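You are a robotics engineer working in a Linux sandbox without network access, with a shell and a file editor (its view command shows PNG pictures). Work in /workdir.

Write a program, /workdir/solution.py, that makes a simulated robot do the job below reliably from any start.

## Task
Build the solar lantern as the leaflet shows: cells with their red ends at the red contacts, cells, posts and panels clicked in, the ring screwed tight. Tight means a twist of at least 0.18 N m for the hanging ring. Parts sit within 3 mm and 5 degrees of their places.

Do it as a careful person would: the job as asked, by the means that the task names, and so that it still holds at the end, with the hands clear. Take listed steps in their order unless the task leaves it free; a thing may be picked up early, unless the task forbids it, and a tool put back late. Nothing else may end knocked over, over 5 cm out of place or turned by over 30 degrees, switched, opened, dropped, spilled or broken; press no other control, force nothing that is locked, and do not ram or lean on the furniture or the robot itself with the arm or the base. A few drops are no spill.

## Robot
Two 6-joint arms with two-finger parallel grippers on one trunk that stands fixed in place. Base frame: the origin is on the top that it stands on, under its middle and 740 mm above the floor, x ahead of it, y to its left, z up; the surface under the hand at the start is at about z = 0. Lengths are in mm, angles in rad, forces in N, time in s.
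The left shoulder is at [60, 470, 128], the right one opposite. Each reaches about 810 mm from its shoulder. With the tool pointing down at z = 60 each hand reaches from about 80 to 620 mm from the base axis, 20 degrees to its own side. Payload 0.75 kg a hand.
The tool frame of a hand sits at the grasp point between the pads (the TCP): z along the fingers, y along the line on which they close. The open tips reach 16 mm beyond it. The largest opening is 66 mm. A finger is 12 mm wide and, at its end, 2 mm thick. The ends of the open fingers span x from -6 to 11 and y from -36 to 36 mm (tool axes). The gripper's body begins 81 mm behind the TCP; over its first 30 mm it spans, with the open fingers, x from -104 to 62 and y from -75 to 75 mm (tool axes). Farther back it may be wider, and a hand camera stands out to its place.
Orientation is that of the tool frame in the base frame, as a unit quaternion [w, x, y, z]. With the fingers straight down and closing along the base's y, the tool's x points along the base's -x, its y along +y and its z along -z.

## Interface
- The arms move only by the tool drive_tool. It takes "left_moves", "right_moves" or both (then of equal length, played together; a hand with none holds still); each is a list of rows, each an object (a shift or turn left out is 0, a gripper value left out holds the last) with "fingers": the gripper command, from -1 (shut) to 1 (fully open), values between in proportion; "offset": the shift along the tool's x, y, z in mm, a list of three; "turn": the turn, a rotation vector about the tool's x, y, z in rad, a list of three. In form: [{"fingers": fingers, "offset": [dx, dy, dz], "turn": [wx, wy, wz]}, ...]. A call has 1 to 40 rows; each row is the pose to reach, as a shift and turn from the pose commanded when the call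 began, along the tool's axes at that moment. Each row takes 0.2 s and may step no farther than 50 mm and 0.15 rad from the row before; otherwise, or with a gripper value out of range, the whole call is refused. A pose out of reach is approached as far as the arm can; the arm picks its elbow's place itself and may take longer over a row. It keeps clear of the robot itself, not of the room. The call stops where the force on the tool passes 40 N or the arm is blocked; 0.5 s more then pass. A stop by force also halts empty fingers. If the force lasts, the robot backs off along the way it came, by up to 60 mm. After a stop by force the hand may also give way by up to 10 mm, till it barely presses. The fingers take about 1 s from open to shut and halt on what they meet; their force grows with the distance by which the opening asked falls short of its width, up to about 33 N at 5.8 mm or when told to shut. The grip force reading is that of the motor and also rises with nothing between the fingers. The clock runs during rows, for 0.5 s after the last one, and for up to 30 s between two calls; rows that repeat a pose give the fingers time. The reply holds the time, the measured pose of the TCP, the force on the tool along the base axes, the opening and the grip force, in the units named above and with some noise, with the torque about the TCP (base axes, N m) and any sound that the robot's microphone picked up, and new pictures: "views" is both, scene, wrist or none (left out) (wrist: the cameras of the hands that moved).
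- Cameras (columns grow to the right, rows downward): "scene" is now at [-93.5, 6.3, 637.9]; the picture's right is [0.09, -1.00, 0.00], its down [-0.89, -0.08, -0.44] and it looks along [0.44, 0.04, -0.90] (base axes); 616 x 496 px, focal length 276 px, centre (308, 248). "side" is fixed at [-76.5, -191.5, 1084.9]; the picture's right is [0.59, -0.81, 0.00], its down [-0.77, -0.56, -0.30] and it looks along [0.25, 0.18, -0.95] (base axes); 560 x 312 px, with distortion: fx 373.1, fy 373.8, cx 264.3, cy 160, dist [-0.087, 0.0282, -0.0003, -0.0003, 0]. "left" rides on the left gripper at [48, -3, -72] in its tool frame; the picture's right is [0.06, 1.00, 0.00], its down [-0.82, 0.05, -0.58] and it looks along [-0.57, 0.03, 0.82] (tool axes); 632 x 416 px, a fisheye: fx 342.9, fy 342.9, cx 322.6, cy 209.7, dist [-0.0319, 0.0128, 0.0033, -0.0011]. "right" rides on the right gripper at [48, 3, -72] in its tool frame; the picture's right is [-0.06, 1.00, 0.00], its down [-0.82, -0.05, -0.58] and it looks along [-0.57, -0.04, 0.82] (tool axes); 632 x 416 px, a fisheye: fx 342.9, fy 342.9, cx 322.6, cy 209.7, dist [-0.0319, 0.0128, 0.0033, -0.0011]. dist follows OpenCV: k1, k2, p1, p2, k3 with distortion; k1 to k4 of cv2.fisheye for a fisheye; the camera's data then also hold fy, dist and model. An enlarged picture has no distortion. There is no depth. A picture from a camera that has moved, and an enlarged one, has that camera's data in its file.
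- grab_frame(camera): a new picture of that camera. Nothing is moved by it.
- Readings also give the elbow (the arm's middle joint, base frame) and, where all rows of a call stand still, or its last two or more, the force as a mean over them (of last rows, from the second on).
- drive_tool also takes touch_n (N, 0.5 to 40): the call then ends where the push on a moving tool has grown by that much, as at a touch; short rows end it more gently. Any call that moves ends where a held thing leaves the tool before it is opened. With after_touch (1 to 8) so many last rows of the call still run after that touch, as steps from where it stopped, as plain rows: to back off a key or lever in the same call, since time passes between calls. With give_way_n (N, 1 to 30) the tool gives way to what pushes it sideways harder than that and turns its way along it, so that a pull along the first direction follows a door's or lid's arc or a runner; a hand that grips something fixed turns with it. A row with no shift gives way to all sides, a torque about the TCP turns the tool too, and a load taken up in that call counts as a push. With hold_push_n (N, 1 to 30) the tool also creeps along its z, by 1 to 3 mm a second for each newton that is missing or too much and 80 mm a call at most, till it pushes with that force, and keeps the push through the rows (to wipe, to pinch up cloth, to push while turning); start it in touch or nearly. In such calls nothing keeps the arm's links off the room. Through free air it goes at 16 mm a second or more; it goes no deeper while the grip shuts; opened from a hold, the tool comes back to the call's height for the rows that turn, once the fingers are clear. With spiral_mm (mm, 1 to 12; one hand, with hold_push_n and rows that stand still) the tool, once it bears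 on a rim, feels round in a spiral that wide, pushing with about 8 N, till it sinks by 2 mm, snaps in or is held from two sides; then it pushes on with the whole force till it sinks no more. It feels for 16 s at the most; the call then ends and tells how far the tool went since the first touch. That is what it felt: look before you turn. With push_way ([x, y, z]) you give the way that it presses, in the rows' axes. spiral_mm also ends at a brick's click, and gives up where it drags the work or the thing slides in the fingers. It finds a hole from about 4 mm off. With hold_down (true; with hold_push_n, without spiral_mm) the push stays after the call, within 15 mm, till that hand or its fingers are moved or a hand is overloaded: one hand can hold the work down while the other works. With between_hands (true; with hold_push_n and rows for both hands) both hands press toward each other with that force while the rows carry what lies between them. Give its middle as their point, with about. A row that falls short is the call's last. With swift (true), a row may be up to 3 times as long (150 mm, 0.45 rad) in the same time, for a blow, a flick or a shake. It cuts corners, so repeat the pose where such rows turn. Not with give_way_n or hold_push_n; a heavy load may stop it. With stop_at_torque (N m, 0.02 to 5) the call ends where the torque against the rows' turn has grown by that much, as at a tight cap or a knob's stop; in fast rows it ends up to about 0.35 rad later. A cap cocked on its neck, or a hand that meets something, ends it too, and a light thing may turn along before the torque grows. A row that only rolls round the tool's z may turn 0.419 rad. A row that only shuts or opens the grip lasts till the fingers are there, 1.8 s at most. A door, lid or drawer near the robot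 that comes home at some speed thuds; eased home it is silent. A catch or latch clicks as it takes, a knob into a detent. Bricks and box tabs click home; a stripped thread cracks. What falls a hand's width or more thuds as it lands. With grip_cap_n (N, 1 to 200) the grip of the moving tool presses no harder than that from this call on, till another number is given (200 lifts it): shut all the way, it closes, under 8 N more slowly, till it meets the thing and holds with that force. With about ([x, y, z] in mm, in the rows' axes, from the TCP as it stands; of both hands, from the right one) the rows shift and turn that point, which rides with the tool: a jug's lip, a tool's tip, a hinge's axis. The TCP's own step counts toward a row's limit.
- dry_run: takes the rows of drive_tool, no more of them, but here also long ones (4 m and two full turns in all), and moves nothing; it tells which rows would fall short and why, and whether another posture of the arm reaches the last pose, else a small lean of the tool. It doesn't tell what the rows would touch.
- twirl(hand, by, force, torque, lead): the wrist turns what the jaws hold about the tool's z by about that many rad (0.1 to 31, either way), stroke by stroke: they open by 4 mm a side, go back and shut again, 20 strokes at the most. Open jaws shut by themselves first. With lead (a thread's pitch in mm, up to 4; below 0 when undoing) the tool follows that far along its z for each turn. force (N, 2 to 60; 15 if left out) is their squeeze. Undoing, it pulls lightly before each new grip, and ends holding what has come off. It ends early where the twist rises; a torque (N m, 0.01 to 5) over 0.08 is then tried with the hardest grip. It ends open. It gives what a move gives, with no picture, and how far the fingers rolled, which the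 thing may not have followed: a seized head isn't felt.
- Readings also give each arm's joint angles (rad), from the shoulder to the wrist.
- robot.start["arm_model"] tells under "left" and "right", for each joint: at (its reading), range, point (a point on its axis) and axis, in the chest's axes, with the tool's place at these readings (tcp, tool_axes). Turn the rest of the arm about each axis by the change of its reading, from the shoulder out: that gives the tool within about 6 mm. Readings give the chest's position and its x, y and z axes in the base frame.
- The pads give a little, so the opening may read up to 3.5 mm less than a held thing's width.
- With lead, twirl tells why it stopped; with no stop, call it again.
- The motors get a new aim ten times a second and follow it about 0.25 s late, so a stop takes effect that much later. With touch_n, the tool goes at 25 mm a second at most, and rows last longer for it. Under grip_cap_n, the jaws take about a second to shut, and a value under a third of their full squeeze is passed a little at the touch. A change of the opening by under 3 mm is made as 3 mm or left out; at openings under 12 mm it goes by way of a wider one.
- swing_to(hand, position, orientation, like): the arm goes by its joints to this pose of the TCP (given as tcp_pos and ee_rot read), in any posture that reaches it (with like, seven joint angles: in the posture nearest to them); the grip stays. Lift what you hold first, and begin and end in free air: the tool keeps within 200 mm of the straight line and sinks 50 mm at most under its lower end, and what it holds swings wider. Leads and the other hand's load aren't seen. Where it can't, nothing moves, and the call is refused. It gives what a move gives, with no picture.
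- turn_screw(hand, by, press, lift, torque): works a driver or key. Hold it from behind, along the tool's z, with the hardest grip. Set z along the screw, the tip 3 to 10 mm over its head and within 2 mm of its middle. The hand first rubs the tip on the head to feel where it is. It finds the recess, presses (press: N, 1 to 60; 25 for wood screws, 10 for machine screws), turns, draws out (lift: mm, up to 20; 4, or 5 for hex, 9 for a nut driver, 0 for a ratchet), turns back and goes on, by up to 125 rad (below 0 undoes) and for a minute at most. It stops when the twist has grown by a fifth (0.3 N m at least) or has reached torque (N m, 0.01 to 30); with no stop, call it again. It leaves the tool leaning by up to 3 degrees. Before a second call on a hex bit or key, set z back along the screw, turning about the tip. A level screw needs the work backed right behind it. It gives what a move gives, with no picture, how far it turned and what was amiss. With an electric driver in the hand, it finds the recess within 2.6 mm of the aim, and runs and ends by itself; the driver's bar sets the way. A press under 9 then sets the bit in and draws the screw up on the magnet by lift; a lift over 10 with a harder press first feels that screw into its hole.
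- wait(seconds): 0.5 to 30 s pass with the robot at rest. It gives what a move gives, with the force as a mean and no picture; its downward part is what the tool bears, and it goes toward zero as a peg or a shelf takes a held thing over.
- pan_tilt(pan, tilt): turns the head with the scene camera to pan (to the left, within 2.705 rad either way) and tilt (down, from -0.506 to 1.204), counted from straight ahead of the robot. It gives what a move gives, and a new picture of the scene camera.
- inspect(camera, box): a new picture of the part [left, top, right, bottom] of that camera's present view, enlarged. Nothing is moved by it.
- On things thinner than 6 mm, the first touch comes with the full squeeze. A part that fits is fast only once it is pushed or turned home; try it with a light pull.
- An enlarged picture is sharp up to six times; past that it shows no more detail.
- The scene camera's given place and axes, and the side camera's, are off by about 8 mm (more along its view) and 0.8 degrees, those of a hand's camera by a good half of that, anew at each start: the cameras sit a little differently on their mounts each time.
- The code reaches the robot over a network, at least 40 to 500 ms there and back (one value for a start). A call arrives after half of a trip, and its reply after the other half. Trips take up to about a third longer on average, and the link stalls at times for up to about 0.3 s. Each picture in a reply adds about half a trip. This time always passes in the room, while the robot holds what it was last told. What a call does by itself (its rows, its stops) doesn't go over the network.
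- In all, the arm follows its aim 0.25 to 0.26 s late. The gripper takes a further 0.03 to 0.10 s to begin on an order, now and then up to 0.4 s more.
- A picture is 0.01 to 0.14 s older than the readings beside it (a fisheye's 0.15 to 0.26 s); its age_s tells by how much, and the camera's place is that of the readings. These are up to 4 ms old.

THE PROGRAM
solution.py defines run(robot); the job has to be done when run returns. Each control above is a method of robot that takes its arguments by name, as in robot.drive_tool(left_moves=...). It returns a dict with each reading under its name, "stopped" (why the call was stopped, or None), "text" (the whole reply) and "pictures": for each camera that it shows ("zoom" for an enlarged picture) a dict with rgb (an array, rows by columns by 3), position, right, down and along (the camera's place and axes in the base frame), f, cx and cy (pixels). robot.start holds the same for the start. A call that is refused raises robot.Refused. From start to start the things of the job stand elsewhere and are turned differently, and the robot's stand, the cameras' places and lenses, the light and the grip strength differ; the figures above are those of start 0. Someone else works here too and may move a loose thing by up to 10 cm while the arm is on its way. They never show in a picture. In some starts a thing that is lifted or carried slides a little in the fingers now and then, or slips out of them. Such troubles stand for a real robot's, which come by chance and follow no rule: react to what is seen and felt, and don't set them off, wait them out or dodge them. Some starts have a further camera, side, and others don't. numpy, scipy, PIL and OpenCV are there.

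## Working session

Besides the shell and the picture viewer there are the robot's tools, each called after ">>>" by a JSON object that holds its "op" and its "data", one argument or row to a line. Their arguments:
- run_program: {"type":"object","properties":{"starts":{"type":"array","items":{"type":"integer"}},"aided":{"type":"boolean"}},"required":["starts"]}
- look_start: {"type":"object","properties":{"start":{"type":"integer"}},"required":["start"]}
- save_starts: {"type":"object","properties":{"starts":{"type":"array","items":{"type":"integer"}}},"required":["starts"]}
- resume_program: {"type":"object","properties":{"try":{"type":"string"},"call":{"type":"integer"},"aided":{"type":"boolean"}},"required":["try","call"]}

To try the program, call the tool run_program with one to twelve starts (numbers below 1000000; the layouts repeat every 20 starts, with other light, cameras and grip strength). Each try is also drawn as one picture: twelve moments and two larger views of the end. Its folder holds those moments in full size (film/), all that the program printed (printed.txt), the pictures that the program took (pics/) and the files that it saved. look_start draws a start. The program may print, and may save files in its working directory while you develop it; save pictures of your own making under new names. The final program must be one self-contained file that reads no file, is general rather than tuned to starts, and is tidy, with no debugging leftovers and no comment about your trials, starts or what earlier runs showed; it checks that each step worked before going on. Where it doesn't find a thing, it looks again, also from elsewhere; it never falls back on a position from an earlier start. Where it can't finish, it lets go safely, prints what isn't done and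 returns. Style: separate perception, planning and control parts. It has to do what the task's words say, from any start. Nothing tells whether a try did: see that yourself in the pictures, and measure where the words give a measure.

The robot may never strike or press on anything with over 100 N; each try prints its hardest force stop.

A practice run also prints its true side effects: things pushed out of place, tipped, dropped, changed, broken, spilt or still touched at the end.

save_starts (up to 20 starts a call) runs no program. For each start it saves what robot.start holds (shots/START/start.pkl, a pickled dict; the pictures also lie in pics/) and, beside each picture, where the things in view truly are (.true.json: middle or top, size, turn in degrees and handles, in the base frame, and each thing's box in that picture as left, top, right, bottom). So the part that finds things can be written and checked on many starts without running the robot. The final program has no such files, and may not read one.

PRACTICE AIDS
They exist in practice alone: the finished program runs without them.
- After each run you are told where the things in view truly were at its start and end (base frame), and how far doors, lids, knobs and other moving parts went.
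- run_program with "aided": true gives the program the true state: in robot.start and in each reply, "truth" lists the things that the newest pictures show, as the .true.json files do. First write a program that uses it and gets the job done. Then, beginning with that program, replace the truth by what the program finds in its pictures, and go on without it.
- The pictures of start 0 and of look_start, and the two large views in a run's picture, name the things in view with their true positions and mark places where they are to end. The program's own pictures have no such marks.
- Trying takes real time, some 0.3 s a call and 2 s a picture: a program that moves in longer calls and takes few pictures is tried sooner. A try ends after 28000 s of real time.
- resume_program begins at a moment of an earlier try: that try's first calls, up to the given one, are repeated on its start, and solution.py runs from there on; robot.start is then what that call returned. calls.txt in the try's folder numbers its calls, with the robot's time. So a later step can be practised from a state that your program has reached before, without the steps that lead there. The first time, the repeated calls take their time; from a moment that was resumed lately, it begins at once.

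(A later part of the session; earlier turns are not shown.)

```bash
cd /workdir && cat src/h_job.py
```

```text
# ---------------------------------------------------------------- the job

PATIENCE = 10           # setbacks in a row before the job is given up
TIGHT = 0.28            # N m more than it takes to run the ring down
PITCH = 1.0             # mm a turn
LIGHT_GRIP, FULL_GRIP = 3.0, 200.0      # N
FIRMEST = 33.0          # N, short of the force at which the arm stops itself
PROBES = [np.zeros(3)] * 2 + [rot_z(a) @ [r, 0, 0] for r in (0.8, 1.5) for a in (0, 180, 90, -90)]


@contextlib.contextmanager
def noting(hand, goal):
    """Keep in mind a pose that a hand fails to get to."""
    try:
        yield
    except Setback:
        hand.failures.append(goal)
        raise


class Builder:
    """Takes the leaflet's steps in turn, and picks up the thread after a setback."""

    def __init__(self, bench):
        self.bench = bench
        self.done = self.setbacks = self.probes = 0
        self.unheard = 0    # clicks that are still owed after all pressing
        self.twists = []

    def build(self):
        while self.done < len(STEPS) and self.setbacks < PATIENCE:
            try:
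                if self.setbacks:
                    self.recover()
                if not self.bench.ready:
                    self.bench.prepare(self.setbacks)
                self.install(*STEPS[self.done])
                self.done, self.setbacks, self.probes = self.done + 1, 0, 0
            except MISHAPS as setback:
                print(f"Step {self.done + 1}: {setback}.")
                self.setbacks += 1

    def finish(self):
        """Set down whatever is still held, and clear the hands."""
        for hand in self.bench.hands:
            for action in (self.put_away, self.withdraw, self.bench.park):
                with contextlib.suppress(*MISHAPS):
                    action(hand)

    def recover(self):
        bench = self.bench
        for hand in bench.hands:
            part = hand.load
            if part and (part is bench.base or self.setbacks % 3 == 0):
                self.give_up_grip(hand)
            if not hand.load:
                self.withdraw(hand)
                bench.park(hand)
            elif self.setbacks > 1 or part.kind in PANES:
                with contextlib.suppress(Setback):
                    self.draw_out(hand)
                    bench.park(hand)
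        if bench.ready:
            bench.find_lantern()
            if not any(hand.load for hand in bench.hands):
                bench.survey(*STEPS[self.done])

    def withdraw(self, hand):
        """Back an empty hand away from whatever it is close to."""
        arm = self.bench.arms[hand]
        if not hand.load and self.bench.room(hand).clearance(hand.pieces(hand.tool.pose)) < 12:
            arm.jaws(hand.width + 6)
            with contextlib.suppress(Setback):
                arm.slide(backed(hand.tool.pose, 30))

    def give_up_grip(self, hand):
        """A pane would topple if it were let go, so it is gripped anew in the hand; any other part is set down."""
        (self.square_up if hand.load.kind in PANES else self.put_away)(hand)

    def put_away(self, hand):
        """Set a held part down on the bare work top."""
        bench, part = self.bench, hand.load
        if part is bench.base:
            self.set_down(hand, flat(*part.pose.p[:2], BASE.rest, part.pose.yaw))
        elif part:
            self.carry(hand, self.resting_place(hand))

    def resting_place(self, hand):
        self.draw_out(hand)
        place = plan_rest(hand, self.bench.room(hand), self.bench.spots(hand.load))
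        if not place:
            raise Setback(f"there is no room to set the {hand.load.kind.name} down")
        return place

    def square_up(self, hand):
        """Press a held pane on the work top in a light grip, so that the fingers slide back to where they should hold it."""
        arm, pane = self.bench.arms[hand], hand.load
        place = self.resting_place(hand)
        grips = [Pose(R=R) @ grip for grip in pane.kind.grips for R in pane.kind.alike]
        grip = min(grips, key=lambda grip: stride(grip, hand.grip))
        arm.travel(self.bench.room(hand), place.raised(10) @ hand.grip)
        arm.slide(place.raised(-2) @ hand.grip, free=False)
        try:
            arm.squeeze(LIGHT_GRIP)
            arm.slide(place.raised(-5) @ grip, 3.0, free=False)
            arm.relax()
        finally:
            arm.squeeze(FULL_GRIP)
        hand.hold(pane, as_gripped(hand, place, grip))
        arm.slide(hand.tool.pose.raised(15))

    def install(self, kind, seat):
        bench = self.bench
        part = bench.seated(kind, seat)
        if not part:
            hand = next((hand for hand in bench.hands if hand.load), None) or self.fetch(kind, seat)
            part = hand.load
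            self.fasten(hand, self.insert(hand, seat))
        elif kind is RING and not self.tight():
            self.fasten(self.regrip(part), part.local)
        self.secure(part)

    def stand_lantern(self):
        """Set the lantern where both hands reach it with ease."""
        bench, base = self.bench, self.bench.base
        stand = plan_stand(base, bench.surroundings(base) + bench.trays)
        if gap(stand, base.pose)[0] < 12 or bench.lantern([ROOF]):
            return
        hand = bench.nearest_hand(base.pose.p)
        room = Room([body for body in bench.fixtures + bench.parts if body is not base])
        grasp = plan_grasp(hand, room, base, ways_to_take(hand, room, base, BASE.grips), stand, 0)
        if grasp:
            self.grasp(base, grasp)
            arm = bench.arms[hand]
            arm.slide(hand.tool.pose.raised(9), free=False)
            arm.slide(stand.raised(9) @ hand.grip, 6.0, free=False)
            self.set_down(hand, stand)
            views = [bench.look(hand, corners_of([base])), bench.scene.view(corners_of([base]))]
            bench.fit_lantern([(view, bench.lantern()) for view in views], 6.0, {})

    def fetch(self, kind, seat):
        """Take up a part, in a grip that serves to fit it. Returns the hand."""
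        bench = self.bench
        self.stand_lantern()
        if not bench.loose(kind):
            bench.search(kind)
        part = min(bench.loose(kind), key=lambda part: abs(part.pose.p[1]))
        if bench.lost.pop(kind, None) is not None and kind not in PANES:
            bench.examine(part)
        flip = part.upturned and plan_flip(bench.hands, Room(bench.surroundings(part)), part)
        if flip:
            self.turn_over(part, flip)
            raise Setback(f"the {kind.name} had to be turned over")
        for _ in range(3):
            situation = bench.hands, Room(bench.surroundings(part)), part, bench.base.pose @ seat
            grasp = plan_fitting(*situation)
            if grasp:
                self.take(part, grasp)
                return grasp.hand
            detour = plan_detour(*situation, bench.spots(part)) or plan_turn(*situation, bench.spots(part))
            if not detour:
                break
            self.take(part, detour)
            self.carry(detour.hand, detour.put)
        bench.lose(part)
        if self.setbacks and kind not in PANES and not bench.on_lantern(part):
            self.drag(part)
        bench.forget_failures()
        raise Setback(f"there is no way to take the {kind.name} to its seat")

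    def regrip(self, part):
        """Take hold of a part where it sits. Returns the hand."""
        bench = self.bench
        grasp = plan_fitting(bench.hands, Room(bench.surroundings(part)), part, part.pose)
        if not grasp:
            raise Setback(f"there is no way to take hold of the {part.kind.name}")
        self.grasp(part, grasp)
        return grasp.hand

    def grasp(self, part, grasp):
        bench, hand, kind = self.bench, grasp.hand, part.kind
        arm = bench.arms[hand]
        bench.make_way(hand)
        part.local = part.local @ grasp.take
        for _ in range(3):
            with noting(hand, part.pose @ grasp.grip):
                arm.travel(bench.room(hand), backed(part.pose @ grasp.grip, 45))
            arm.jaws(widest(hand, Room(bench.lantern()), kind.width + 12))
            if bench.locate(hand, part) < 10:
                break
        goal = part.pose @ grasp.grip
        with noting(hand, goal):
            if ease(hand, Room(bench.surroundings(part)), taking(kind, goal), 2.0) < 0:
                raise Setback(f"the {kind.name} can't be taken as planned")
            arm.jaws(kind.width + 12)
            arm.slide(backed(goal, 20))
            arm.settle(goal, FINGERTIP)
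        grip = as_gripped(hand, part.pose, grasp.grip)
        if not max(kind.width - 5, 0.5) < arm.jaws(0) < kind.width + 2:
            if kind.rim and hand.width < 5 and part.pose.lean < 12:
                part.invert()       # there is no hub on top
            else:
                bench.snags.append(Body(snag_shape(), hand.tool.pose))
            raise Setback(f"the grip missed the {kind.name}")
        hand.hold(part, grip)
        bench.forget_failures()

    def take(self, part, grasp):
        self.grasp(part, grasp)
        for pose in way_out(grasp.hand, part):
            self.bench.arms[grasp.hand].slide(pose)
        self.draw_out(grasp.hand)
        if part.kind not in PANES:
            with contextlib.suppress(Setback):
                self.bench.check_grip(grasp.hand)

    def draw_out(self, hand):
        """Lift a held part straight up till it is clear of everything, as far as the arm reaches."""
        lifts = [hand.tool.pose.raised(rise) for rise in range(headroom(self.bench.room(hand), hand.load), 0, -5)]
        highest = next(filter(hand.reaches, lifts), None)
        if highest:
            self.bench.arms[hand].slide(highest, free=False)

    def carry(self, hand, place):
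        self.bench.arms[hand].travel(self.bench.room(hand), place.raised(10) @ hand.grip)
        self.set_down(hand, place)

    def set_down(self, hand, place):
        arm = self.bench.arms[hand]
        arm.slide(place.raised(3) @ hand.grip, free=False)
        arm.slide(place.raised(-3) @ hand.grip, free=False)
        arm.relax()
        self.let_go(hand, None, Pose([*hand.load.pose.p[:2], place.p[2]], place.R))

    def let_go(self, hand, parent, local):
        arm, part = self.bench.arms[hand], hand.load
        arm.jaws(part.kind.width + (12 if parent is None else SLACK if part.kind.width > 10 else 8))
        hand.load, part.parent, part.local = None, parent, local
        arm.slide(backed(hand.tool.pose, next((way for way in (40, 30) if hand.reaches(backed(hand.tool.pose, way))), 20)))
        arm.jaws(part.kind.width + 25)

    def insert(self, hand, seat):
        """Bring the held part down into its seat. Returns the seat, turned as the part lies in it."""
        bench, kind = self.bench, hand.load.kind
        self.draw_out(hand)
        if kind in PANES:
            bench.show_pane(hand)
        place = plan_approach(hand, bench.room(hand), bench.base.pose @ seat)
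        if not place:
            part, grip = hand.load, hand.grip
            self.give_up_grip(hand)
            if not hand.load:
                hand.failures += [part.pose @ Pose(R=R) @ grip for R in kind.alike]
            raise Setback(f"the {kind.name} can't be fitted as it was held")
        seat = bench.base.pose.inv() @ place
        bench.arms[hand].travel(bench.room(hand), self.over(hand, seat, kind.entry + kind.hover))
        if not any(self.enter(hand, seat) for _ in range(1 if kind in PANES else 3)):
            raise Setback(f"the {kind.name} doesn't enter")
        if not any(self.lower(hand, seat) for _ in range(3)):
            raise Setback(f"the {kind.name} doesn't go home")
        return seat

    def over(self, hand, seat, height):
        """The tool's pose that holds its part so high over a seat."""
        return (self.bench.base.pose @ seat).raised(height) @ hand.grip

    def height(self, hand, seat):
        """How high the held part is over a seat."""
        return hand.load.pose.p[2] - (self.bench.base.pose @ seat).p[2]

    def size_up(self, hand, seat):
        """From over its seat, see how the part lies in the fingers and where the lantern stands."""
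        bench, kind = self.bench, hand.load.kind
        if kind in PANES:
            # Beside the lantern, the pane's lower end shows against the bare work top.
            arm, room, outward = bench.arms[hand], bench.room(hand), bench.base.pose.R @ seat.p * [1, 1, 0]
            beside = [hand.tool.pose.shifted(way) for way in (32 * unit(outward), -2 * outward - 40 * unit(outward))]
            route = next(filter(None, (plan_route(hand, room, pose) for pose in beside)), None)
            if route:
                arm.go(route)
            bench.check_pane(hand)
            arm.travel(room, self.over(hand, seat, kind.entry + kind.hover))
        else:
            bench.check_grip(hand)
        bench.sight(hand, 3.0, grip_too=kind not in PANES)
        if kind in PANES and self.setbacks % 2 == 0 and bench.in_scene(hand.load) < 0.35:
            raise Setback(f"the {kind.name} has slid in the fingers")

    def enter(self, hand, seat):
        """Aim the held part just over where it meets the lantern, and dip it. Returns whether it went in."""
        bench, kind = self.bench, hand.load.kind
        arm, probe = bench.arms[hand], PROBES[self.probes % len(PROBES)]

        def aim():
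            return self.over(hand, seat, kind.entry).shifted(probe), hand.grip.inv().p

        def entered():
            return kind is PANEL or kind.entry - self.height(hand, seat) > (2.8 if kind in (CELL, POST, RING) else 3.9)

        self.size_up(hand, seat)
        for _ in range(3):
            arm.hover(*aim(), 11)
            arm.dip(*aim(), 7)
            if bench.sight(hand, 1.0) < 2.5:
                break
        arm.dip(*aim(), 3.5)
        self.probes += 1
        for depth in (4.5, 7):
            arm.dip(*aim(), -depth)
            if entered():
                return True
        if kind in ON_THE_ROD:
            arm.stir(hand.grip.inv().p, 2.2)
            if entered():
                return True
        arm.slide(hand.tool.pose.raised(kind.entry + kind.hover - self.height(hand, seat)), free=False)
        return False

    def lower(self, hand, seat):
        """Take a part that has entered down to its seat. Returns whether it got there."""
        arm, kind = self.bench.arms[hand], hand.load.kind
        # A pane is let go just short of its seat, since pushing it there would lever the posts.
        last = 4 if kind in PANES else -3
        stages = [kind.entry - depth for depth in (12, 35, 70) if 20 < kind.entry - depth < self.height(hand, seat)]
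        for height in stages + [10] * (kind.entry > 15):
            arm.slide(self.over(hand, seat, height), free=False)
            if kind in ON_THE_ROD and self.height(hand, seat) > height + 3.5:
                arm.stir(hand.grip.inv().p, 2.2)
            if self.height(hand, seat) > height + 6:
                raise Setback(f"the {kind.name} sticks")
        if kind in (DECK, ROOF):
            self.bench.check_grip(hand)
            self.bench.sight(hand, 1.5)
        arm.slide(self.over(hand, seat, last), free=False)
        # Pictures come without sounds, so nothing may be about to click while they are taken.
        arm.relax()
        self.bench.sight(hand, 1.5)
        return self.height(hand, seat) < kind.proud

    def fasten(self, hand, seat):
        """Click or screw the held part in, as it needs, and let go of it."""
        bench, part = self.bench, hand.load
        try:
            if part.kind is RING:
                self.screw(hand)
            elif part.kind in (CELL, POST) and bench.link.clicks <= self.clicks_due():
                self.press_home(hand, hand.grip.inv().p, part.kind.click)
        finally:
            if hand.load:
                pose = bench.base.pose.inv() @ part.pose
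                self.let_go(hand, bench.base, flat(0, 0, pose.p[2], pose.yaw) if part.kind is RING else seat)

    def clicks_due(self):
        return sum(part.kind.click > 0 for part in self.bench.lantern()) - self.unheard

    def press_home(self, hand, point, hardest):
        """Press ever harder till a click is heard."""
        arm, link = self.bench.arms[hand], self.bench.link
        start, snaps, drift = hand.tool.pose(point), link.snaps, np.zeros(2)
        for force in np.arange(6, hardest + 1, 4):
            felt = arm.press(force, point, -1.5 * drift)
            drift = (hand.tool.pose(point) - start)[:2]
            if link.snaps > snaps or felt > FIRMEST or np.linalg.norm(drift) > 4:
                break
        arm.relax()

    def secure(self, latest):
        """If a click is owed, press on the fits till it is heard; the part that was put in last comes first."""
        bench, link = self.bench, self.bench.link
        fits = [part for part in bench.lantern() if part is latest and part.kind.click or part.kind is POST]
        for part in sorted(fits, key=lambda part: np.linalg.norm(part.centre - latest.centre)) * 2:
            if link.clicks < self.clicks_due():
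                self.push(part)
        if link.clicks < self.clicks_due() and latest.kind.click and self.setbacks < 4:
            latest.attach(None)
            raise Setback(f"the {latest.kind.name} doesn't click")
        self.unheard += self.clicks_due() - link.clicks

    def push(self, part):
        """Press on a part, or on what covers it, with the shut fingertips."""
        bench = self.bench
        hand = self.touch(summit(bench.lantern(), part.centre))
        if hand:
            if bench.link.clicks < self.clicks_due():
                self.press_home(hand, FINGERTIP, part.kind.click)
            bench.arms[hand].slide(hand.tool.pose.raised(25))

    def turn_over(self, part, flip):
        """Take an upturned plate by its edge, tip it up, roll it over, and let it down again."""
        bench, hand, opening = self.bench, flip.hand, part.kind.rim[1]
        arm = bench.arms[hand]
        bench.make_way(hand)
        with noting(hand, part.pose @ flip.slanted):
            arm.travel(bench.room(hand), backed(part.pose @ flip.slanted, 45))
            arm.jaws(40)
            bench.locate(hand, part)
            bench.lose(part)    # whatever comes of this, it has to be found anew
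            (low, high), (down, over) = flip.poses(part, 0), flip.poses(part, 180)
            arm.jaws(opening)
            arm.slide(backed(low, 20))
            arm.settle(low, FINGERTIP)
            if not 6 < arm.jaws(0) < opening - 3:
                raise Setback(f"the grip missed the {part.kind.name}'s edge")
        hand.hold(part, flip.level)
        try:
            arm.slide(high.raised(20), free=False, via=[high])
            arm.travel(bench.room(hand), over.raised(20))
            arm.slide(over, 6.0, free=False)
        finally:
            hand.load = None
            arm.jaws(opening + 21)
        arm.slide(down.raised(10), 6.0, free=False)
        arm.slide(backed(down.raised(10), 40))

    def drag(self, part):
        """Draw a part that lies in a tight corner into the open, with the shut fingertips on it or in its hollow."""
        bench = self.bench
        middle = part.pose(HOOP) if part.kind is RING else part.centre
        point = summit([part], middle)
        if point is None:
            point = np.r_[middle[:2], max(corners_of([part])[:, 2].min(), 0) + 3]
        for way in ways_to_drag(part, bench.surroundings(part) + bench.trays)[:4]:
            hand = self.touch(point, way)
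            if hand:
                bench.arms[hand].drag(way)
                bench.arms[hand].slide(hand.tool.pose.raised(25))
                return

    def touch(self, point, way=np.zeros(3)):
        """Set the shut fingertips of a hand on a point, with room to go some way from there. Returns the hand, or None."""
        bench = self.bench
        for hand in sorted(bench.hands, key=lambda hand: np.linalg.norm(hand.tool.pose.p - point)):
            arm = bench.arms[hand]
            bench.make_way(hand)
            arm.jaws(0)
            pose = plan_push(hand, bench.room(hand), point, way)
            if pose:
                with noting(hand, pose):
                    arm.travel(bench.room(hand), pose.raised(20))
                    arm.settle(pose.raised(5), FINGERTIP)
                    arm.slide(pose.raised(-2), free=False)
                return hand
        return None

    def rise(self):
        """By how much the ring's twist has grown over what it takes to run it down."""
        return self.twists[-1] - np.median(self.twists) if self.twists else 0.0

    def tight(self):
        return self.rise() > TIGHT

    def screw(self, hand):
        """Run the ring down, half a turn to a stroke, and tighten it while pressing the lantern to the work top."""
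        arm, start = self.bench.arms[hand], hand.load.pose.p[2]
        turned = bearing = pressed = 0.0
        while not self.tight():
            if turned > 9 * 2 * np.pi or bearing > 2.4:
                raise Setback("the ring doesn't get tight")
            if arm.roll_left() < 0.1:
                self.wind_back(hand, start - PITCH * turned / (2 * np.pi))
                pressed = 0.0
            force, step = (12 + 4 * min(self.setbacks, 3), 0.3) if self.rise() > 0.08 else (4, 0.8)
            if force > pressed:
                arm.press(force, hand.grip.inv().p)
                pressed = force
            step = min(step, arm.roll_left())
            self.twists.append(arm.roll(step, pause=5))
            turned, bearing = turned + step, (bearing + step) * (self.rise() > 0.12)
        arm.relax()
        self.bench.find_lantern()

    def wind_back(self, hand, height):
        """Open, turn back by half a turn, and take the ring again, upright over the lantern's axis."""
        bench, arm, ring = self.bench, self.bench.arms[hand], hand.load
        arm.relax()
        arm.jaws(50)
        arm.roll(-np.pi)
        bench.follow_lantern()
        place = flat(*bench.base.pose.p[:2], height, ring.pose.yaw)
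        hand.hold(ring, RING.grips[0])
        arm.settle(place @ hand.grip, FINGERTIP)
        arm.jaws(0)


def run(robot):
    builder = Builder(Bench(robot))
    builder.build()
    builder.finish()
    undone = [kind.name for kind, _ in STEPS[builder.done:]]
    if undone:
        print("Not done: " + ", ".join(undone) + ".")
    if builder.unheard > 0:
        print(f"{builder.unheard} of the click fits did not take.")
    if not undone and builder.unheard <= 0:
        print(f"The lantern is built; the ring took a twist of {builder.rise():.2f} N m.")
```

```bash
cd /workdir && sed -n 120,260p src/b_kit.py && cat src/f_arm.py
```

```text
def mast_shape():
    return Shape([drum(48, (0, 12), "grey", at=Pose(MAST.p), corners=12), block(both(20), both(20), (0, 450), "casing", at=MAST)])


def finger_shape(side):
    def section(back, xs):
        return oblong(xs, (side * 0.07 * back, side * (1.3 + 0.38 * back)), FINGERTIP[2] - back)

    tip, middle, knuckle = section(0, (-3.1, 7.0)), section(34, (-13, 14.8)), section(60, (-27, 31))
    return Shape([Solid(tip, middle, "black", rims=(True, False)), Solid(middle, knuckle, "black", seen=False),
                  block((-27, 31), (side * 4, side * 26), (-44, -77), "black", seen=False)])


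def palm_shape():
    boxes = [(both(22), both(75), (-77, -110)), (both(30), both(30), (-110, -215)),
             ((-50, -107), both(22), (-103, -152))]
    bracket = taper(((-20, -22), both(12), -81), ((-20, -90), both(12), -106), "black", seen=False)
    return Shape([block(*box, "black", seen=False) for box in boxes] + [bracket])


def lens_shape():
    return Shape([block(both(9), both(9), (-17, 0), "black", seen=False)])


def snag_shape():
    return Shape([block(both(4), both(22), (FINGERTIP[2] - 3, FINGERTIP[2]), "black", seen=False)])


def hand_down(yaw, tilt=0.0):
    """Fingers down, the camera on the side named by yaw, the wrist leaning that way by tilt."""
    return rot_z(yaw) @ rot_y(tilt) @ rot_x(180)


def grip(x, z, yaw=0.0, tilt=0.0):
    """The tool's pose in a part's frame: fingertips at height z, and x along yaw from its middle."""
    R = hand_down(yaw, tilt)
    return Pose(rot_z(yaw) @ [x, 0, z] - R @ FINGERTIP, R)


def turns(step):
    return [rot_z(a) for a in np.arange(0, 360, step)]


def leaning(x, z, tilts, yaws=(0,)):
    """Grips x off a part's middle, on either side, with the wrist leaning outward and the lowest fingertip corner at z."""
    return [grip(s * x, z + 5 * np.sin(np.radians(tilt)), yaw, s * tilt)
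            for yaw in yaws for tilt in tilts for s in (SIDES if x or tilt else (1,))]


def lying(height, middle, turns):
    """Poses of a toppled part, whose axis has its middle at some height over the work top."""
    return [Pose([0, 0, height], R) @ Pose([0, 0, -middle]) for R in turns]


def propped(shape, angles):
    """Poses of a flat part that stands on one of its edges and leans on something."""
    turns = [about(s * angle) for angle in angles for about in (rot_x, rot_y) for s in SIDES]
    return [Pose([0, 0, -(shape.vertices @ R[2]).min()], R) for R in turns]


@dataclass(eq=False)
class Kind:
    name: str
    shape: Shape
    key: str            # the paint by which it is spotted
    period: float       # it looks the same after a turn by so many degrees; 0 if it is round
    rest: float         # height of its frame as it waits on a tray
    width: float = 0.0  # across the grip
    grips: list = field(default_factory=list)
    alike: tuple = ()   # turns in its own frame that make no difference to the build
    entry: float = 0.0  # height over its seat at which it first meets the lantern
    marks: tuple = ()   # the kinds of part by which its seat is sighted
    click: float = 0.0  # the hardest push, in N, that its click fit may take; 0 if it has none
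    hover: float = 10.0  # height over its entry from which it is sighted
    proud: float = 2.5  # height over its seat at which it may stop when lowered
    spare: list = field(default_factory=list)   # grips for where the usual ones won't do
    falls: list = field(default_factory=list)   # its poses when it has toppled
    props: list = field(default_factory=list)   # its poses when it has come to lean on something
    rim: tuple = None       # for a plate that lies upside down: at what height, and how wide, the jaws reach round its edge
    sideways: list = field(default_factory=list)    # grips from above for when it has toppled
    match: float = 0.42     # how well a picture has to match it for it to count as found
    swing: float = 1.0      # how prone it is to swing between the fingers
    wobble: float = 0.0     # by how many degrees it may lean about its length as it waits
    stand: float = 0.0  # height of its frame on the bare work top; None if it would topple there

    @property
    def upright(self):
        return [] if self.stand is None else [flat(0, 0, self.stand)]


LEAFLET = Kind("leaflet", leaflet_shape(), "paper", 180, 12)
BASE = Kind("base", base_shape(), "green", 360, 1, 6, leaning(0, 144, (0, 20), range(0, 180, 45)), turns(360), stand=1)
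CELL = Kind("cell", cell_shape(), "teal", 360, 20, 18, leaning(10, -4.5, [23], (0, 180)),
            [rot_x(a) for a in (0, -4, 4)], 14, [BASE], click=34, proud=7, stand=9,
            spare=leaning(0, -4, (0, 20), (0, 180)) + leaning(16, -4, [0], (0, 180)) + leaning(24, -4, (0, 12), (0, 180)))
DECK = Kind("deck", deck_shape(), "white", 180, 8, 26, [grip(-2, 19.5, yaw, 29) for yaw in range(0, 360, 30)],
            turns(180), ROD_TOP - 27, [BASE], props=propped(deck_shape(), [25]), rim=(6.0, 32))
COLUMN = Kind("LED column", column_shape(), "gold", 45, 8, 25, leaning(0, 36, (0, 12)), turns(45), ROD_TOP - 51, [BASE, DECK],
              hover=15, spare=leaning(-4, 26, (40, 50), (0, 15, 30)), falls=lying(12, 28, [rot_y(90)]),
              sideways=leaning(-5, 23, (90, 70), (0, 15, 30)))
CONE = Kind("mirror cone", cone_shape(), "mirror", 0, 8, 46, leaning(0, 3, (0, 12)), turns(30), ROD_TOP - 107, [BASE, DECK, COLUMN],
            match=0.56)
POST = Kind("post", post_shape(), "black", 90, 9, 12, leaning(0, 73, (0, 12)), turns(90), 8, [DECK], click=22, hover=22,
            proud=4, spare=leaning(-1, 52, (40, 50)), falls=lying(6, 46, [rot_y(90), rot_y(-90)]),
            sideways=[grip for z in (42, 20, 70) for grip in leaning(-2, z, (90, 65, 115))])
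PANE = dict(alike=turns(180), entry=85, marks=[DECK, POST], hover=15, proud=14, match=0.74, wobble=2, stand=None)
WIDE_PANE = Kind("wide pane", pane_shape(85), "frost", 180, 8, 3,
                 [grip(x, 69, 0, tilt) for x, tilt in ((8, 3), (14, 7), (22, 14), (24, -8))], **PANE)
NARROW_PANE = Kind("narrow pane", pane_shape(65), "frost", 180, 8, 3,
                   [grip(x, 60, 0, tilt) for x, tilt in ((0, 0), (8, 12), (14, -8))], **PANE)
PANES = (WIDE_PANE, NARROW_PANE)
ROOF = Kind("roof", roof_shape(), "yellow", 180, 8, 26, leaning(0, 14, (0, 12), range(0, 180, 30)), turns(180),
            ROD_TOP - 118.2, [BASE, DECK, POST], props=propped(roof_shape(), (28, 55)), rim=(5.3, 19))
SEAL = Kind("seal", seal_shape(), "red", 0, 8, 22, leaning(0, 2, (0, 15)), turns(30), ROD_TOP - 141.2, [BASE, ROOF], swing=0.05)
RING = Kind("ring", ring_shape(), "black", 180, 8, 8, [grip(2, 24)], turns(180), ROD_TOP - 153.2, [BASE, ROOF, SEAL],
            proud=3.8, spare=leaning(0, 34, (15, 22)) + [flat(s * 14.9, 0) @ side for s in SIDES for side in leaning(-2, 26, [45], [90])],
            falls=lying(11.2, 14, [rot_x(102), rot_x(-102)]),
            sideways=[Pose(HOOP, rot_y(a)) @ flat(14.9, 0) @ side
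                      for a in (0, -60, -120, 180) for side in leaning(-2, -5, (68, 90, 112), [90])])
PANEL = Kind("solar panel", panel_shape(), "solar", 180, 16, 26, leaning(30, 1, (0, 10, 20)) + leaning(38, 1, (0, 10)),
             turns(180), 2, [ROOF], click=34, proud=7)
ON_THE_ROD = (DECK, COLUMN, CONE, ROOF, SEAL)

# The leaflet's steps: each part and its seat in the base's frame.
STEPS = ([(CELL, flat(0, y, 14.6)) for y in (21, -21)]
         + [(DECK, flat(0, 0, 23)), (COLUMN, flat(0, 0, 51)), (CONE, flat(0, 0, 107))]
         + [(POST, flat(s * 46, t * 36, 30.6)) for s in (1, -1) for t in (1, -1)]
         + [(WIDE_PANE, flat(0, t * 36, 39)) for t in (1, -1)]
         + [(NARROW_PANE, flat(s * 46, 0, 39, 90)) for s in (1, -1)]
         + [(ROOF, flat(0, 0, 118.2)), (SEAL, flat(0, 0, 141.2)), (RING, flat(0, 0, 154))]
         + [(PANEL, flat(0, y, 128.8)) for y in (31, -31)])


# ---------------------------------------------------------------- control

STIFFNESS = np.array([43.0, 265.0, 227.0, 78.0, 37.0, 17.0])    # N m per rad
DRAG = np.array([4.5, 0.3, 0.3, 2.0, 1.3, 3.7]) / 1000          # rad of lag from friction without load
DROOP = np.array([0, 0, 0, 0, -0.002, 0])                       # rad by which a freed joint rests off its aim
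SHOULDER = np.eye(6)[1]
NOTCH = 0.0008                                                  # half a step of a motor, in rad


class Setback(Exception):
    """Something did not go as planned."""


MISHAPS = (Setback, ValueError, np.linalg.LinAlgError, cv2.error)     # a fit or a plan may also come out degenerate


class Link:
    """Calls the robot, and keeps the hands' models abreast of its readings."""

    def __init__(self, robot):
        self.robot = robot
        self.hands = [Hand(side, robot.start) for side in ("left", "right")]
        self.snaps = self.pops = 0      # how often a click fit has been heard to take, and to let go
        self.reply = robot.start

    @property
    def clicks(self):
        return self.snaps - self.pops

    def call(self, name, **arguments):
        try:
            reply = getattr(self.robot, name)(**arguments)
        except self.robot.Refused as refusal:
            raise Setback(f"{name} was refused: {refusal}") from refusal
        sounds = " ".join(line for line in reply["text"].splitlines() if line.startswith("heard"))
        self.snaps, self.pops = self.snaps + sounds.count("snap"), self.pops + sounds.count("pop")
        if "left_tcp_pos" in reply:
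            self.reply = reply
            for hand in self.hands:
                angles = np.array(reply[f"{hand.side}_joint angles"])[JOINTS]
                hand.update(hand.chain.sharpened(angles, reply[f"{hand.side}_tcp_pos"]), reply[f"{hand.side}_grip_width"])
        return reply


class Arm:
    """Drives one soft arm, aiming each joint ahead of its goal by what weight and friction cost it."""

    def __init__(self, link, hand):
        self.link, self.hand, self.chain = link, hand, hand.chain
        self.way = np.ones(6)
        self.bias, self.droop = np.zeros((2, 6)), DROOP
        self.aim = hand.q - self.chain.weight(hand.q) / STIFFNESS
        self.in_step = False

    def lag(self, q, way):
        sag = self.chain.weight(q) / STIFFNESS
        return sag - way * (DRAG + 0.56 * np.abs(sag)) + np.where(way > 0, *self.bias)

    def neutral(self, step=0.0):
        """The aim that bears just the arm's weight, where it is or a step further on."""
        q = self.hand.q + step
        return q - self.chain.weight(q) / STIFFNESS - self.droop

    def learn(self, miss, gain):
        """Correct the lag, for the way each joint went last, by how far it has come to rest beyond its goal."""
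        self.bias = np.clip(self.bias + gain * np.clip(miss, -0.008, 0.008) * [self.way > 0, self.way < 0], -0.02, 0.02)

    def driven(self, step, joints, push=0.0):
        """The aim for a step or a push, in which only these joints are driven through their friction."""
        moving = np.isin(range(6), joints) & (np.abs(step + push) > NOTCH / 2)
        self.way = np.where(moving, np.sign(step + push), self.way)
        q = self.hand.q + step
        return np.where(moving, q - self.lag(q, self.way), self.neutral(step)) + push

    def synchronise(self):
        """After a stop the commanded pose is uncertain; in free air, command it outright."""
        if not self.in_step:
            aim = self.neutral()
            pose = self.chain.pose(aim)
            *xyz, w = Rotation.from_matrix(pose.R).as_quat().tolist()
            like = np.insert(aim, 2, 0.0).tolist()
            with contextlib.suppress(Setback):
                self.link.call("swing_to", hand=self.hand.side, position=pose.p.tolist(), orientation=[w, *xyz], like=like)
                self.aim, self.in_step = aim, True

    def send(self, aims):
        """Play a list of joint aims, one a row."""
        while aims:
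            origin, rows = self.chain.pose(self.aim), []
            for aim in aims[:40]:
                twist = origin.twist_to(self.chain.pose(aim))
                if np.linalg.norm(twist[3:]) > 2.9:
                    break
                rows.append({"offset": twist[:3].tolist(), "turn": twist[3:].tolist()})
            reply = self.link.call("drive_tool", **{f"{self.hand.side}_moves": rows})
            self.aim, aims = aims[len(rows) - 1], aims[len(rows):]
            stopped, load = reply["stopped"] or ("at the end of its reach" * ("out of reach" in reply["text"])), self.hand.load
            if stopped:
                self.aim, self.in_step = self.hand.q, False
            if load and ("left the tool" in stopped or self.hand.width < max(0 if load.upturned else load.kind.width - 5.5, 0.5)):
                self.hand.drop()
                raise Setback(f"the {load.kind.name} slipped out of the fingers")
            if stopped:
                raise Setback(f"the arm was {stopped}")

    def spaced(self, aims, pace):
        """Fill in aims so that no step is longer than pace."""
        filled = [self.aim]
        for aim in aims:
            count = int(stride(self.chain.pose(filled[-1]), self.chain.pose(aim)) / pace) + 1
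            filled += list(np.linspace(filled[-1], aim, count + 1)[1:])
        return filled[1:]

    def follow(self, path, pace, free=True):
        """Go along a list of postures, easing in and out. In free air the misses teach the lag."""
        poses = [self.chain.pose(q) for q in path]
        lengths = np.cumsum([0] + [stride(a, b) + 1e-6 for a, b in zip(poses, poses[1:])])
        marks, step = [0.0], 0.0
        while marks[-1] < lengths[-1]:
            step = min(pace, 2 * step + 4, 0.45 * (lengths[-1] - marks[-1]) + 0.8)
            marks.append(marks[-1] + step)
        postures = np.array([np.interp(marks[1:], lengths, angles) for angles in np.transpose(path)]).T
        sent, driven, aims = self.hand.q, np.zeros(6, bool), [self.neutral()]
        for q in postures:
            moving = (np.abs(q - sent) > NOTCH) | (driven & ((q - sent) * self.way > 0))
            self.way = np.where(moving, np.sign(q - sent), self.way)
            sent, driven = np.where(moving, q, sent), driven | moving
            aims.append(np.where(moving, q - self.lag(q, self.way), aims[-1]))
        self.send(self.spaced(aims[1:], 29.0) + aims[-1:])
        if free:
            self.learn((self.hand.q - sent) * driven, 0.35)

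    def slide(self, goal, pace=10.0, free=True, via=()):
        """Move the tool straight to a pose, by way of others if those are named."""
        self.synchronise()
        path = [self.hand.q]
        for pose in [*via, goal]:
            leg = straight(self.hand, path[-1], pose)
            if leg is None or self.hand.leeway(leg[-1]) < -0.05:
                raise Setback("a pose is out of reach")
            path += leg[1:]
        self.follow(path, pace, free)

    def drag(self, way):
        """Move the tool some way along what it touches, bearing lightly on it."""
        start = self.hand.tool.pose.raised(-2.5)
        self.slide(start.shifted(way), 6.0, free=False, via=[start])
        self.relax()

    def travel(self, room, goal):
        self.synchronise()
        route = plan_route(self.hand, room, goal) or plan_escape(self.hand, room, goal)
        if route is None:
            raise Setback("there is no free route")
        self.go(route)

    def go(self, route):
        self.synchronise()
        self.follow(route, 20.0 if self.hand.load else 26.0)

    def attempt(self, route):
        """Try a route with an empty hand. Returns whether it got to the end."""
        with contextlib.suppress(Setback):
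            self.go(route)
            return True
        return False

    def settle(self, goal, point, tolerance=1.3):
        """Bring the tool to a pose, judged at a point that is given in its frame."""
        for _ in range(3):
            if np.linalg.norm(self.hand.tool.pose(point) - goal(point)) < tolerance and gap(self.hand.tool.pose, goal)[1] < 0.7:
                break
            self.slide(goal)

    def motion(self, point):
        """How a point, given in the tool's frame, shifts and turns with each joint."""
        return self.chain.jacobian(self.hand.q + self.hand.offsets, self.hand.tool.pose(point))

    def hover(self, goal, point, height):
        """Go to where a dip by the shoulder takes the tool to a pose, and a point that rides with it so far down."""
        q = self.hand.joints_for(goal, self.hand.q)
        if q is None:
            raise Setback("a pose is out of reach")
        self.settle(self.hand.pose_at(q + SHOULDER * height / self.motion(point)[2, 1]), point)

    def dip(self, goal, point, height):
        """Lower a point by the shoulder, to some height over its goal, and steer it there with the wrist.

        While the shoulder moves, the wrist's joints are shaken free of their friction and settle close to their aims."""
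        pose, J, step = self.hand.tool.pose, self.motion(point), np.zeros(6)
        miss = np.r_[goal(point) - pose(point), rotvec(goal.R @ pose.R.T)[2]]
        step[[1, 3, 4, 5]] = np.linalg.solve(J[[0, 1, 2, 5]][:, [1, 3, 4, 5]], miss)
        step += SHOULDER * height / J[2, 1]
        wanted, aim = self.hand.q + step, self.driven(step, [1, 5])
        self.send(self.spaced([aim], 8.0) + [aim])
        if height > 0:
            self.droop = self.droop + [0, 0, 0, 0.5, 0.5, 0] * np.clip(self.hand.q - wanted, -0.008, 0.008)

    def stir(self, point, radius):
        """Circle a point with the wrist, while the push on it stays as it is."""
        steps = np.linalg.solve(self.motion(point)[:2, 3:5], circle(radius, 0, 6)[:, :2].T).T
        self.send([self.aim + np.r_[0, 0, 0, step, 0] for step in steps for _ in range(2)] + [self.aim] * 2)

    def press(self, force, point, sideways=(0, 0)):
        """Push down at a point, given in the tool's frame, and keep pushing. Only the shoulder goes along.

        Returns the force as it reads."""
        aim = self.driven(np.zeros(6), [1], np.r_[sideways, -force] @ self.motion(point)[:3] / 1000 / STIFFNESS)
        self.send(self.spaced([aim], 3.0) + [aim] * 2)
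        return np.linalg.norm(self.link.reply[f"{self.hand.side}_force"])

    def relax(self):
        """Take the force off the tool without moving it."""
        self.send(self.spaced([self.neutral()], 6.0))

    def roll_left(self):
        """How much farther the tool can turn about its own axis."""
        return self.chain.limits[5, 1] - 0.2 - self.chain.handedness * self.hand.q[5]

    def roll(self, angle, pause=0):
        """Turn the tool about its own axis. Returns the twist on it, read after a pause of so many rows."""
        aim = self.aim + np.eye(6)[5] * angle * self.chain.handedness
        self.send(self.spaced([aim], 50.0) + [aim] * pause)
        return -self.hand.tool.pose.R[:, 2] @ self.link.reply[f"{self.hand.side}_torque"]

    def jaws(self, width):
        command = float(np.clip(2 * width / WIDEST - 1, -1, 1))
        self.link.call("drive_tool", **{f"{self.hand.side}_moves": [{"fingers": command}]})
        return self.hand.width

    def squeeze(self, force):
        """Keep the jaws shut, from now on with no more than this force."""
        self.link.call("drive_tool", **{f"{self.hand.side}_moves": [{"fingers": -1.0}] * 3}, grip_cap_n=force)
```

```bash
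cd /workdir && cat runs/078_start168/printed.txt; ls runs/078_start168; cat src/z_dev.py 2>/dev/null || cat z_dev.py
```

```text
Step 1: the base moved while the arms were calibrated.
Step 18: the solar panel doesn't click.
Step 18: the grip missed the solar panel.
Step 18: the lantern is not where it was seen.
Step 18: there is no way to take the solar panel to its seat.
Step 18: there is no way to take the solar panel to its seat.
Step 18: there is no way to take the solar panel to its seat.
Step 18: there is no way to take the solar panel to its seat.
Step 18: there is no way to take the solar panel to its seat.
Step 18: there is no way to take the solar panel to its seat.
Step 18: there is no way to take the solar panel to its seat.
Not done: solar panel.
calls.txt
film
film.png
pics
printed.txt
solution.py
import pickle,io,os,time,base64,zlib,traceback,types
from PIL import Image
np.set_printoptions(precision=2,suppress=True,linewidth=220)
class DEV: quiet=0; calls=0; n=0; depth=0; link=None; truth=None; snaps=True; t0=time.time(); keep=False
def LOG(*a):
    t=DEV.link.reply.get('clock',0) if DEV.link else 0
    with open('log.txt','a') as f: print(f'[{DEV.calls} {t:.0f}s]'+' '*DEV.depth,*a,file=f)
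def tw(t): return ' '.join(f'{x:.1f}' for x in t[:3])+' |'+' '.join(f'{x:.1f}' for x in np.degrees(t[3:6]))
def ps(p): return f'({p.p[0]:.1f},{p.p[1]:.1f},{p.p[2]:.1f} y{p.yaw:.1f} l{p.lean:.1f})'
def nm(b):
    if hasattr(b,'kind'): return b.kind.name
    for h in (DEV.link.hands if DEV.link else []):
        if b is h.tool: return h.side+'.tool'
        if b is h.camera: return h.side+'.cam'
        if b is h.pinch: return 'pinch'
        if b in h.fingers: return 'finger'
    return 'scene' if b.shape is None else 'body'
def SNAP(view,bodies,others,label=''):
    DEV.n+=1
    if not DEV.snaps: return DEV.n
    os.makedirs('o',exist_ok=True)
    im=np.clip(view.rgb,0,255).astype(np.uint8).copy()
    for b in bodies:
        o=Outline(view,b,others,5)
        if not len(o): continue
        o.search(3); w=o.match(1.4)[1]
        for p,x in zip(o.pixels,w): cv2.circle(im,(int(p[0]*16),int(p[1]*16)),14,(0,0,255) if x>.5 else (255,0,255),-1,cv2.LINE_AA,4)
    cv2.putText(im,f'{DEV.n} c{DEV.calls} {label}',(4,18),0,.6,(255,128,0),2)
    Image.fromarray(im).save(f'o/{DEV.n:04d}.jpg',quality=88); return DEV.n
def report(fit,sights,what):
    ns=[SNAP(v,bs,fit.others,what) for v,bs in sights[-2:]]
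    bodies=list(dict.fromkeys(b for _,bs in sights for b in bs))
    sup=', '.join(f'{nm(b)} {fit.support([b])[0]:.2f}/{fit.support([b])[1]:.0f}' for b in bodies)
    LOG(what,ns,sup,';','; '.join(f'{nm(n)} {tw(d)}' for n,d in zip(fit.nodes,fit.drift().reshape(-1,6))))
def hush(fn,after=None):
    def w(*a,**k):
        DEV.quiet+=1
        try: r=fn(*a,**k)
        finally: DEV.quiet-=1
        if after and not DEV.quiet: after(r,*a,**k)
        return r
    return w
Fit.refine=hush(Fit.refine,lambda r,s,sights,*a,**k:report(s,sights,'refine'))
Fit.acquire=hush(Fit.acquire,lambda r,s,v,bs,*a,**k:report(s,[(v,bs)],'acquire'))
find_parts=hush(find_parts,lambda r,vs,kinds,others,*a,**k:LOG('found',len(r),'of',len(kinds),[SNAP(v,r,others+r,'find') for v in vs],'; '.join(nm(p)+ps(p.pose) for p in r)))
_call=Link.call
def call(self,name,**k):
    DEV.link=self; r=_call(self,name,**k); DEV.calls+=1
    if r.get('truth'): DEV.truth=r['truth']
    extra=[l for l in r['text'].split('\n') if l and not l.startswith(('left_','right_','chest','head','clock','taken')) and 'joints allow' not in l and 'cy of its own' not in l]
    if r.get('stopped') or extra: LOG('CALL',name,r.get('stopped'),extra)
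    return r
Link.call=call
def fmt(x):
    if isinstance(x,Pose): return ps(x)
    if isinstance(x,Body): return nm(x)
    if isinstance(x,Hand): return x.side
    if isinstance(x,Kind): return x.name
    if isinstance(x,(float,np.floating)): return f'{x:.2f}'
    if isinstance(x,(list,tuple)): return '['+','.join(fmt(y) for y in x[:6])+']'
    if isinstance(x,(np.ndarray,int,str,bool,np.bool_)) or x is None: return str(x)
    return type(x).__name__
def trace(cls,name,after=None):
    fn=getattr(cls,name)
    def w(self,*a,**k):
        head=' '.join([name,*[fmt(x) for x in a if not isinstance(x,np.ndarray)]])
        if cls is not Arm: LOG('>',head)
        DEV.depth+=1
        try: r=fn(self,*a,**k)
        except Setback as e: LOG('!',name,e); raise
        finally: DEV.depth-=1
        x=after(self,r,*a,**k) if after else None
        if r is not None or x: LOG('<',head if cls is Arm else name,'' if r is None else fmt(r),x or '')
        return r
    setattr(cls,name,w)
def _persist(o):
    if isinstance(o,type) and globals().get(o.__name__) is o and o.__module__==Pose.__module__: return ('g',o.__name__)
    if isinstance(o,Kind): return ('g',next(n for n,v in globals().items() if v is o))
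    if isinstance(o,Shape):
        for n,v in globals().items():
            if isinstance(v,Kind) and v.shape is o: return ('s',n)
    if DEV.link and o is DEV.link.robot: return ('r',)
def SAVE(name,obj):
    with open(name,'wb') as f:
        p=pickle.Pickler(f); p.persistent_id=_persist; p.dump(obj)
def LOAD(data,robot=None):
    u=pickle.Unpickler(io.BytesIO(data)); u.persistent_load=lambda i: robot if i[0]=='r' else globals()[i[1]] if i[0]=='g' else globals()[i[1]].shape
    return u.load()
def _slim(self):
    rgb=np.clip(self.rgb if getattr(self,'keep',0) else self.rgb[:8,:8],0,255).astype(np.uint8); f=io.BytesIO(); Image.fromarray(rgb).save(f,'JPEG',quality=97,subsampling=0)
    return dict(vars(self),gradients={},halved=None,smooth=None,rgb=f.getvalue())
def _fat(self,d):
    vars(self).update(d); self.rgb=np.array(Image.open(io.BytesIO(self.rgb)) if isinstance(self.rgb,bytes) else self.rgb).astype(np.float32); self.smooth=cv2.GaussianBlur(self.rgb,(0,0),0.7)
View.__getstate__=_slim; View.__setstate__=_fat
Link.__getstate__=lambda s: dict(vars(s),reply={k:v for k,v in s.reply.items() if k!='pictures'})
def TRUTH(parts):
    T=DEV.truth or []; T=T['things'] if isinstance(T,dict) else T; out=[]
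    for p in parts:
        c=[x for x in T if p.kind.name.split()[-1].lower() in x['name'].lower()]
        if c:
            x=min(c,key=lambda x:np.linalg.norm(p.centre-x['centre'])); out.append(f"{nm(p)} {p.centre-x['centre']} y{wrap(p.pose.yaw-x['yaw'],p.kind.period or 1):.1f}")
    LOG('truth:','; '.join(out))
def _st(s):
    h=s.hand; r=s.link.reply; x=f"F{np.array(r[h.side+'_force'])} w{h.width:.1f}"
    return x+(f' load{ps(DEV.bench.base.pose.inv()@h.load.pose)}' if h.load and DEV.bench.base and DEV.bench.base is not h.load and abs(h.load.pose.p[1])<140 else '')
def _miss(s,goal): return 'miss '+str(s.hand.tool.pose.p-goal.p)+str(np.degrees(rotvec(s.hand.tool.pose.R@goal.R.T)))+' '+_st(s)
trace(Arm,'travel',lambda s,r,room,goal:_miss(s,goal))
trace(Arm,'slide',lambda s,r,goal,*a,**k:_miss(s,goal))
trace(Arm,'dip',lambda s,r,goal,point,h:f'miss {s.hand.tool.pose(point)-goal(point)} droop{s.droop[3:5]*1e3} '+_st(s))
for n in('press','relax','roll'): trace(Arm,n,lambda s,r,*a,**k:_st(s))
for n in list(vars(Builder)):
    if not n.startswith('_') and n not in ('build','rise','tight','clicks_due','draw_out','stand_lantern','over','height'): trace(Builder,n)
for n in ('examine','locate','check_grip','show_pane','in_scene','check_pane','find_lantern','survey','search'): trace(Bench,n)
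_solve=Calibration.solve
def solve(s):
    r=_solve(s); DEV.cal=r; return r
Calibration.solve=solve
confirm=hush(confirm,lambda r,v,p,*a,**k:LOG('confirm',nm(p),f'{r:.2f}'))
_track=Bench.track; _merit=Fit.merit
def merit(s,view):
    DEV.sups.append((s,s.support(view=view),s.drift()[:6])); return _merit(s,view)
DEV.sups=[]; Fit.merit=merit
def KEEP(name,bench,views,*a):
    os.makedirs('k',exist_ok=True)
    for v in views: v.keep=True
    SAVE(f'k/{DEV.calls:04d}_{name}.pkl',(bench,*a))
    for v in views: v.keep=False
def track(s,views,bodies,frame,*a,**k):
    KEEP('track_'+nm(bodies[0]).split()[-1],s,views,views,bodies,frame,*a)
    before=frame.local; DEV.sups=[]; DEV.quiet+=1
    try: r=_track(s,views,bodies,frame,*a,**k)
    finally: DEV.quiet-=1
    hs={}
    for f,c,d in DEV.sups: hs.setdefault(f,[]).append(f'{c[0]:.2f}/{c[1]:.0f}')
    LOG('track',nm(bodies[0]),[SNAP(v,bodies,s.everything(),'track') for v in views],' | '.join(' '.join(h) for h in hs.values()),'WIDE' if r!=DEV.sups[0][1][0] else '','=>',tw(before.twist_to(frame.local)))
    return r
Bench.track=track
_fl=Bench.fit_lantern
def fit_lantern(s,sights,play,free):
    if free or any(h.load and h.load.kind in PANES for h in s.hands): KEEP('sight',s,[v for v,_ in sights],sights,play,free)
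    return _fl(s,sights,play,free)
Bench.fit_lantern=fit_lantern

_find=find_parts  # KEEP_find
def find_parts(views,kinds,others,*a,**k):
    if k.get('astray') and kinds: KEEP('find',DEV.bench,views,views,kinds,others)
    return _find(views,kinds,others,*a,**k)

_me=match_ends
def match_ends(view,pane,frame):
    KEEP('ends',DEV.bench,[view],view,pane,frame); b=frame.local; _me(view,pane,frame); LOG('ends',tw(b.twist_to(frame.local)))
```

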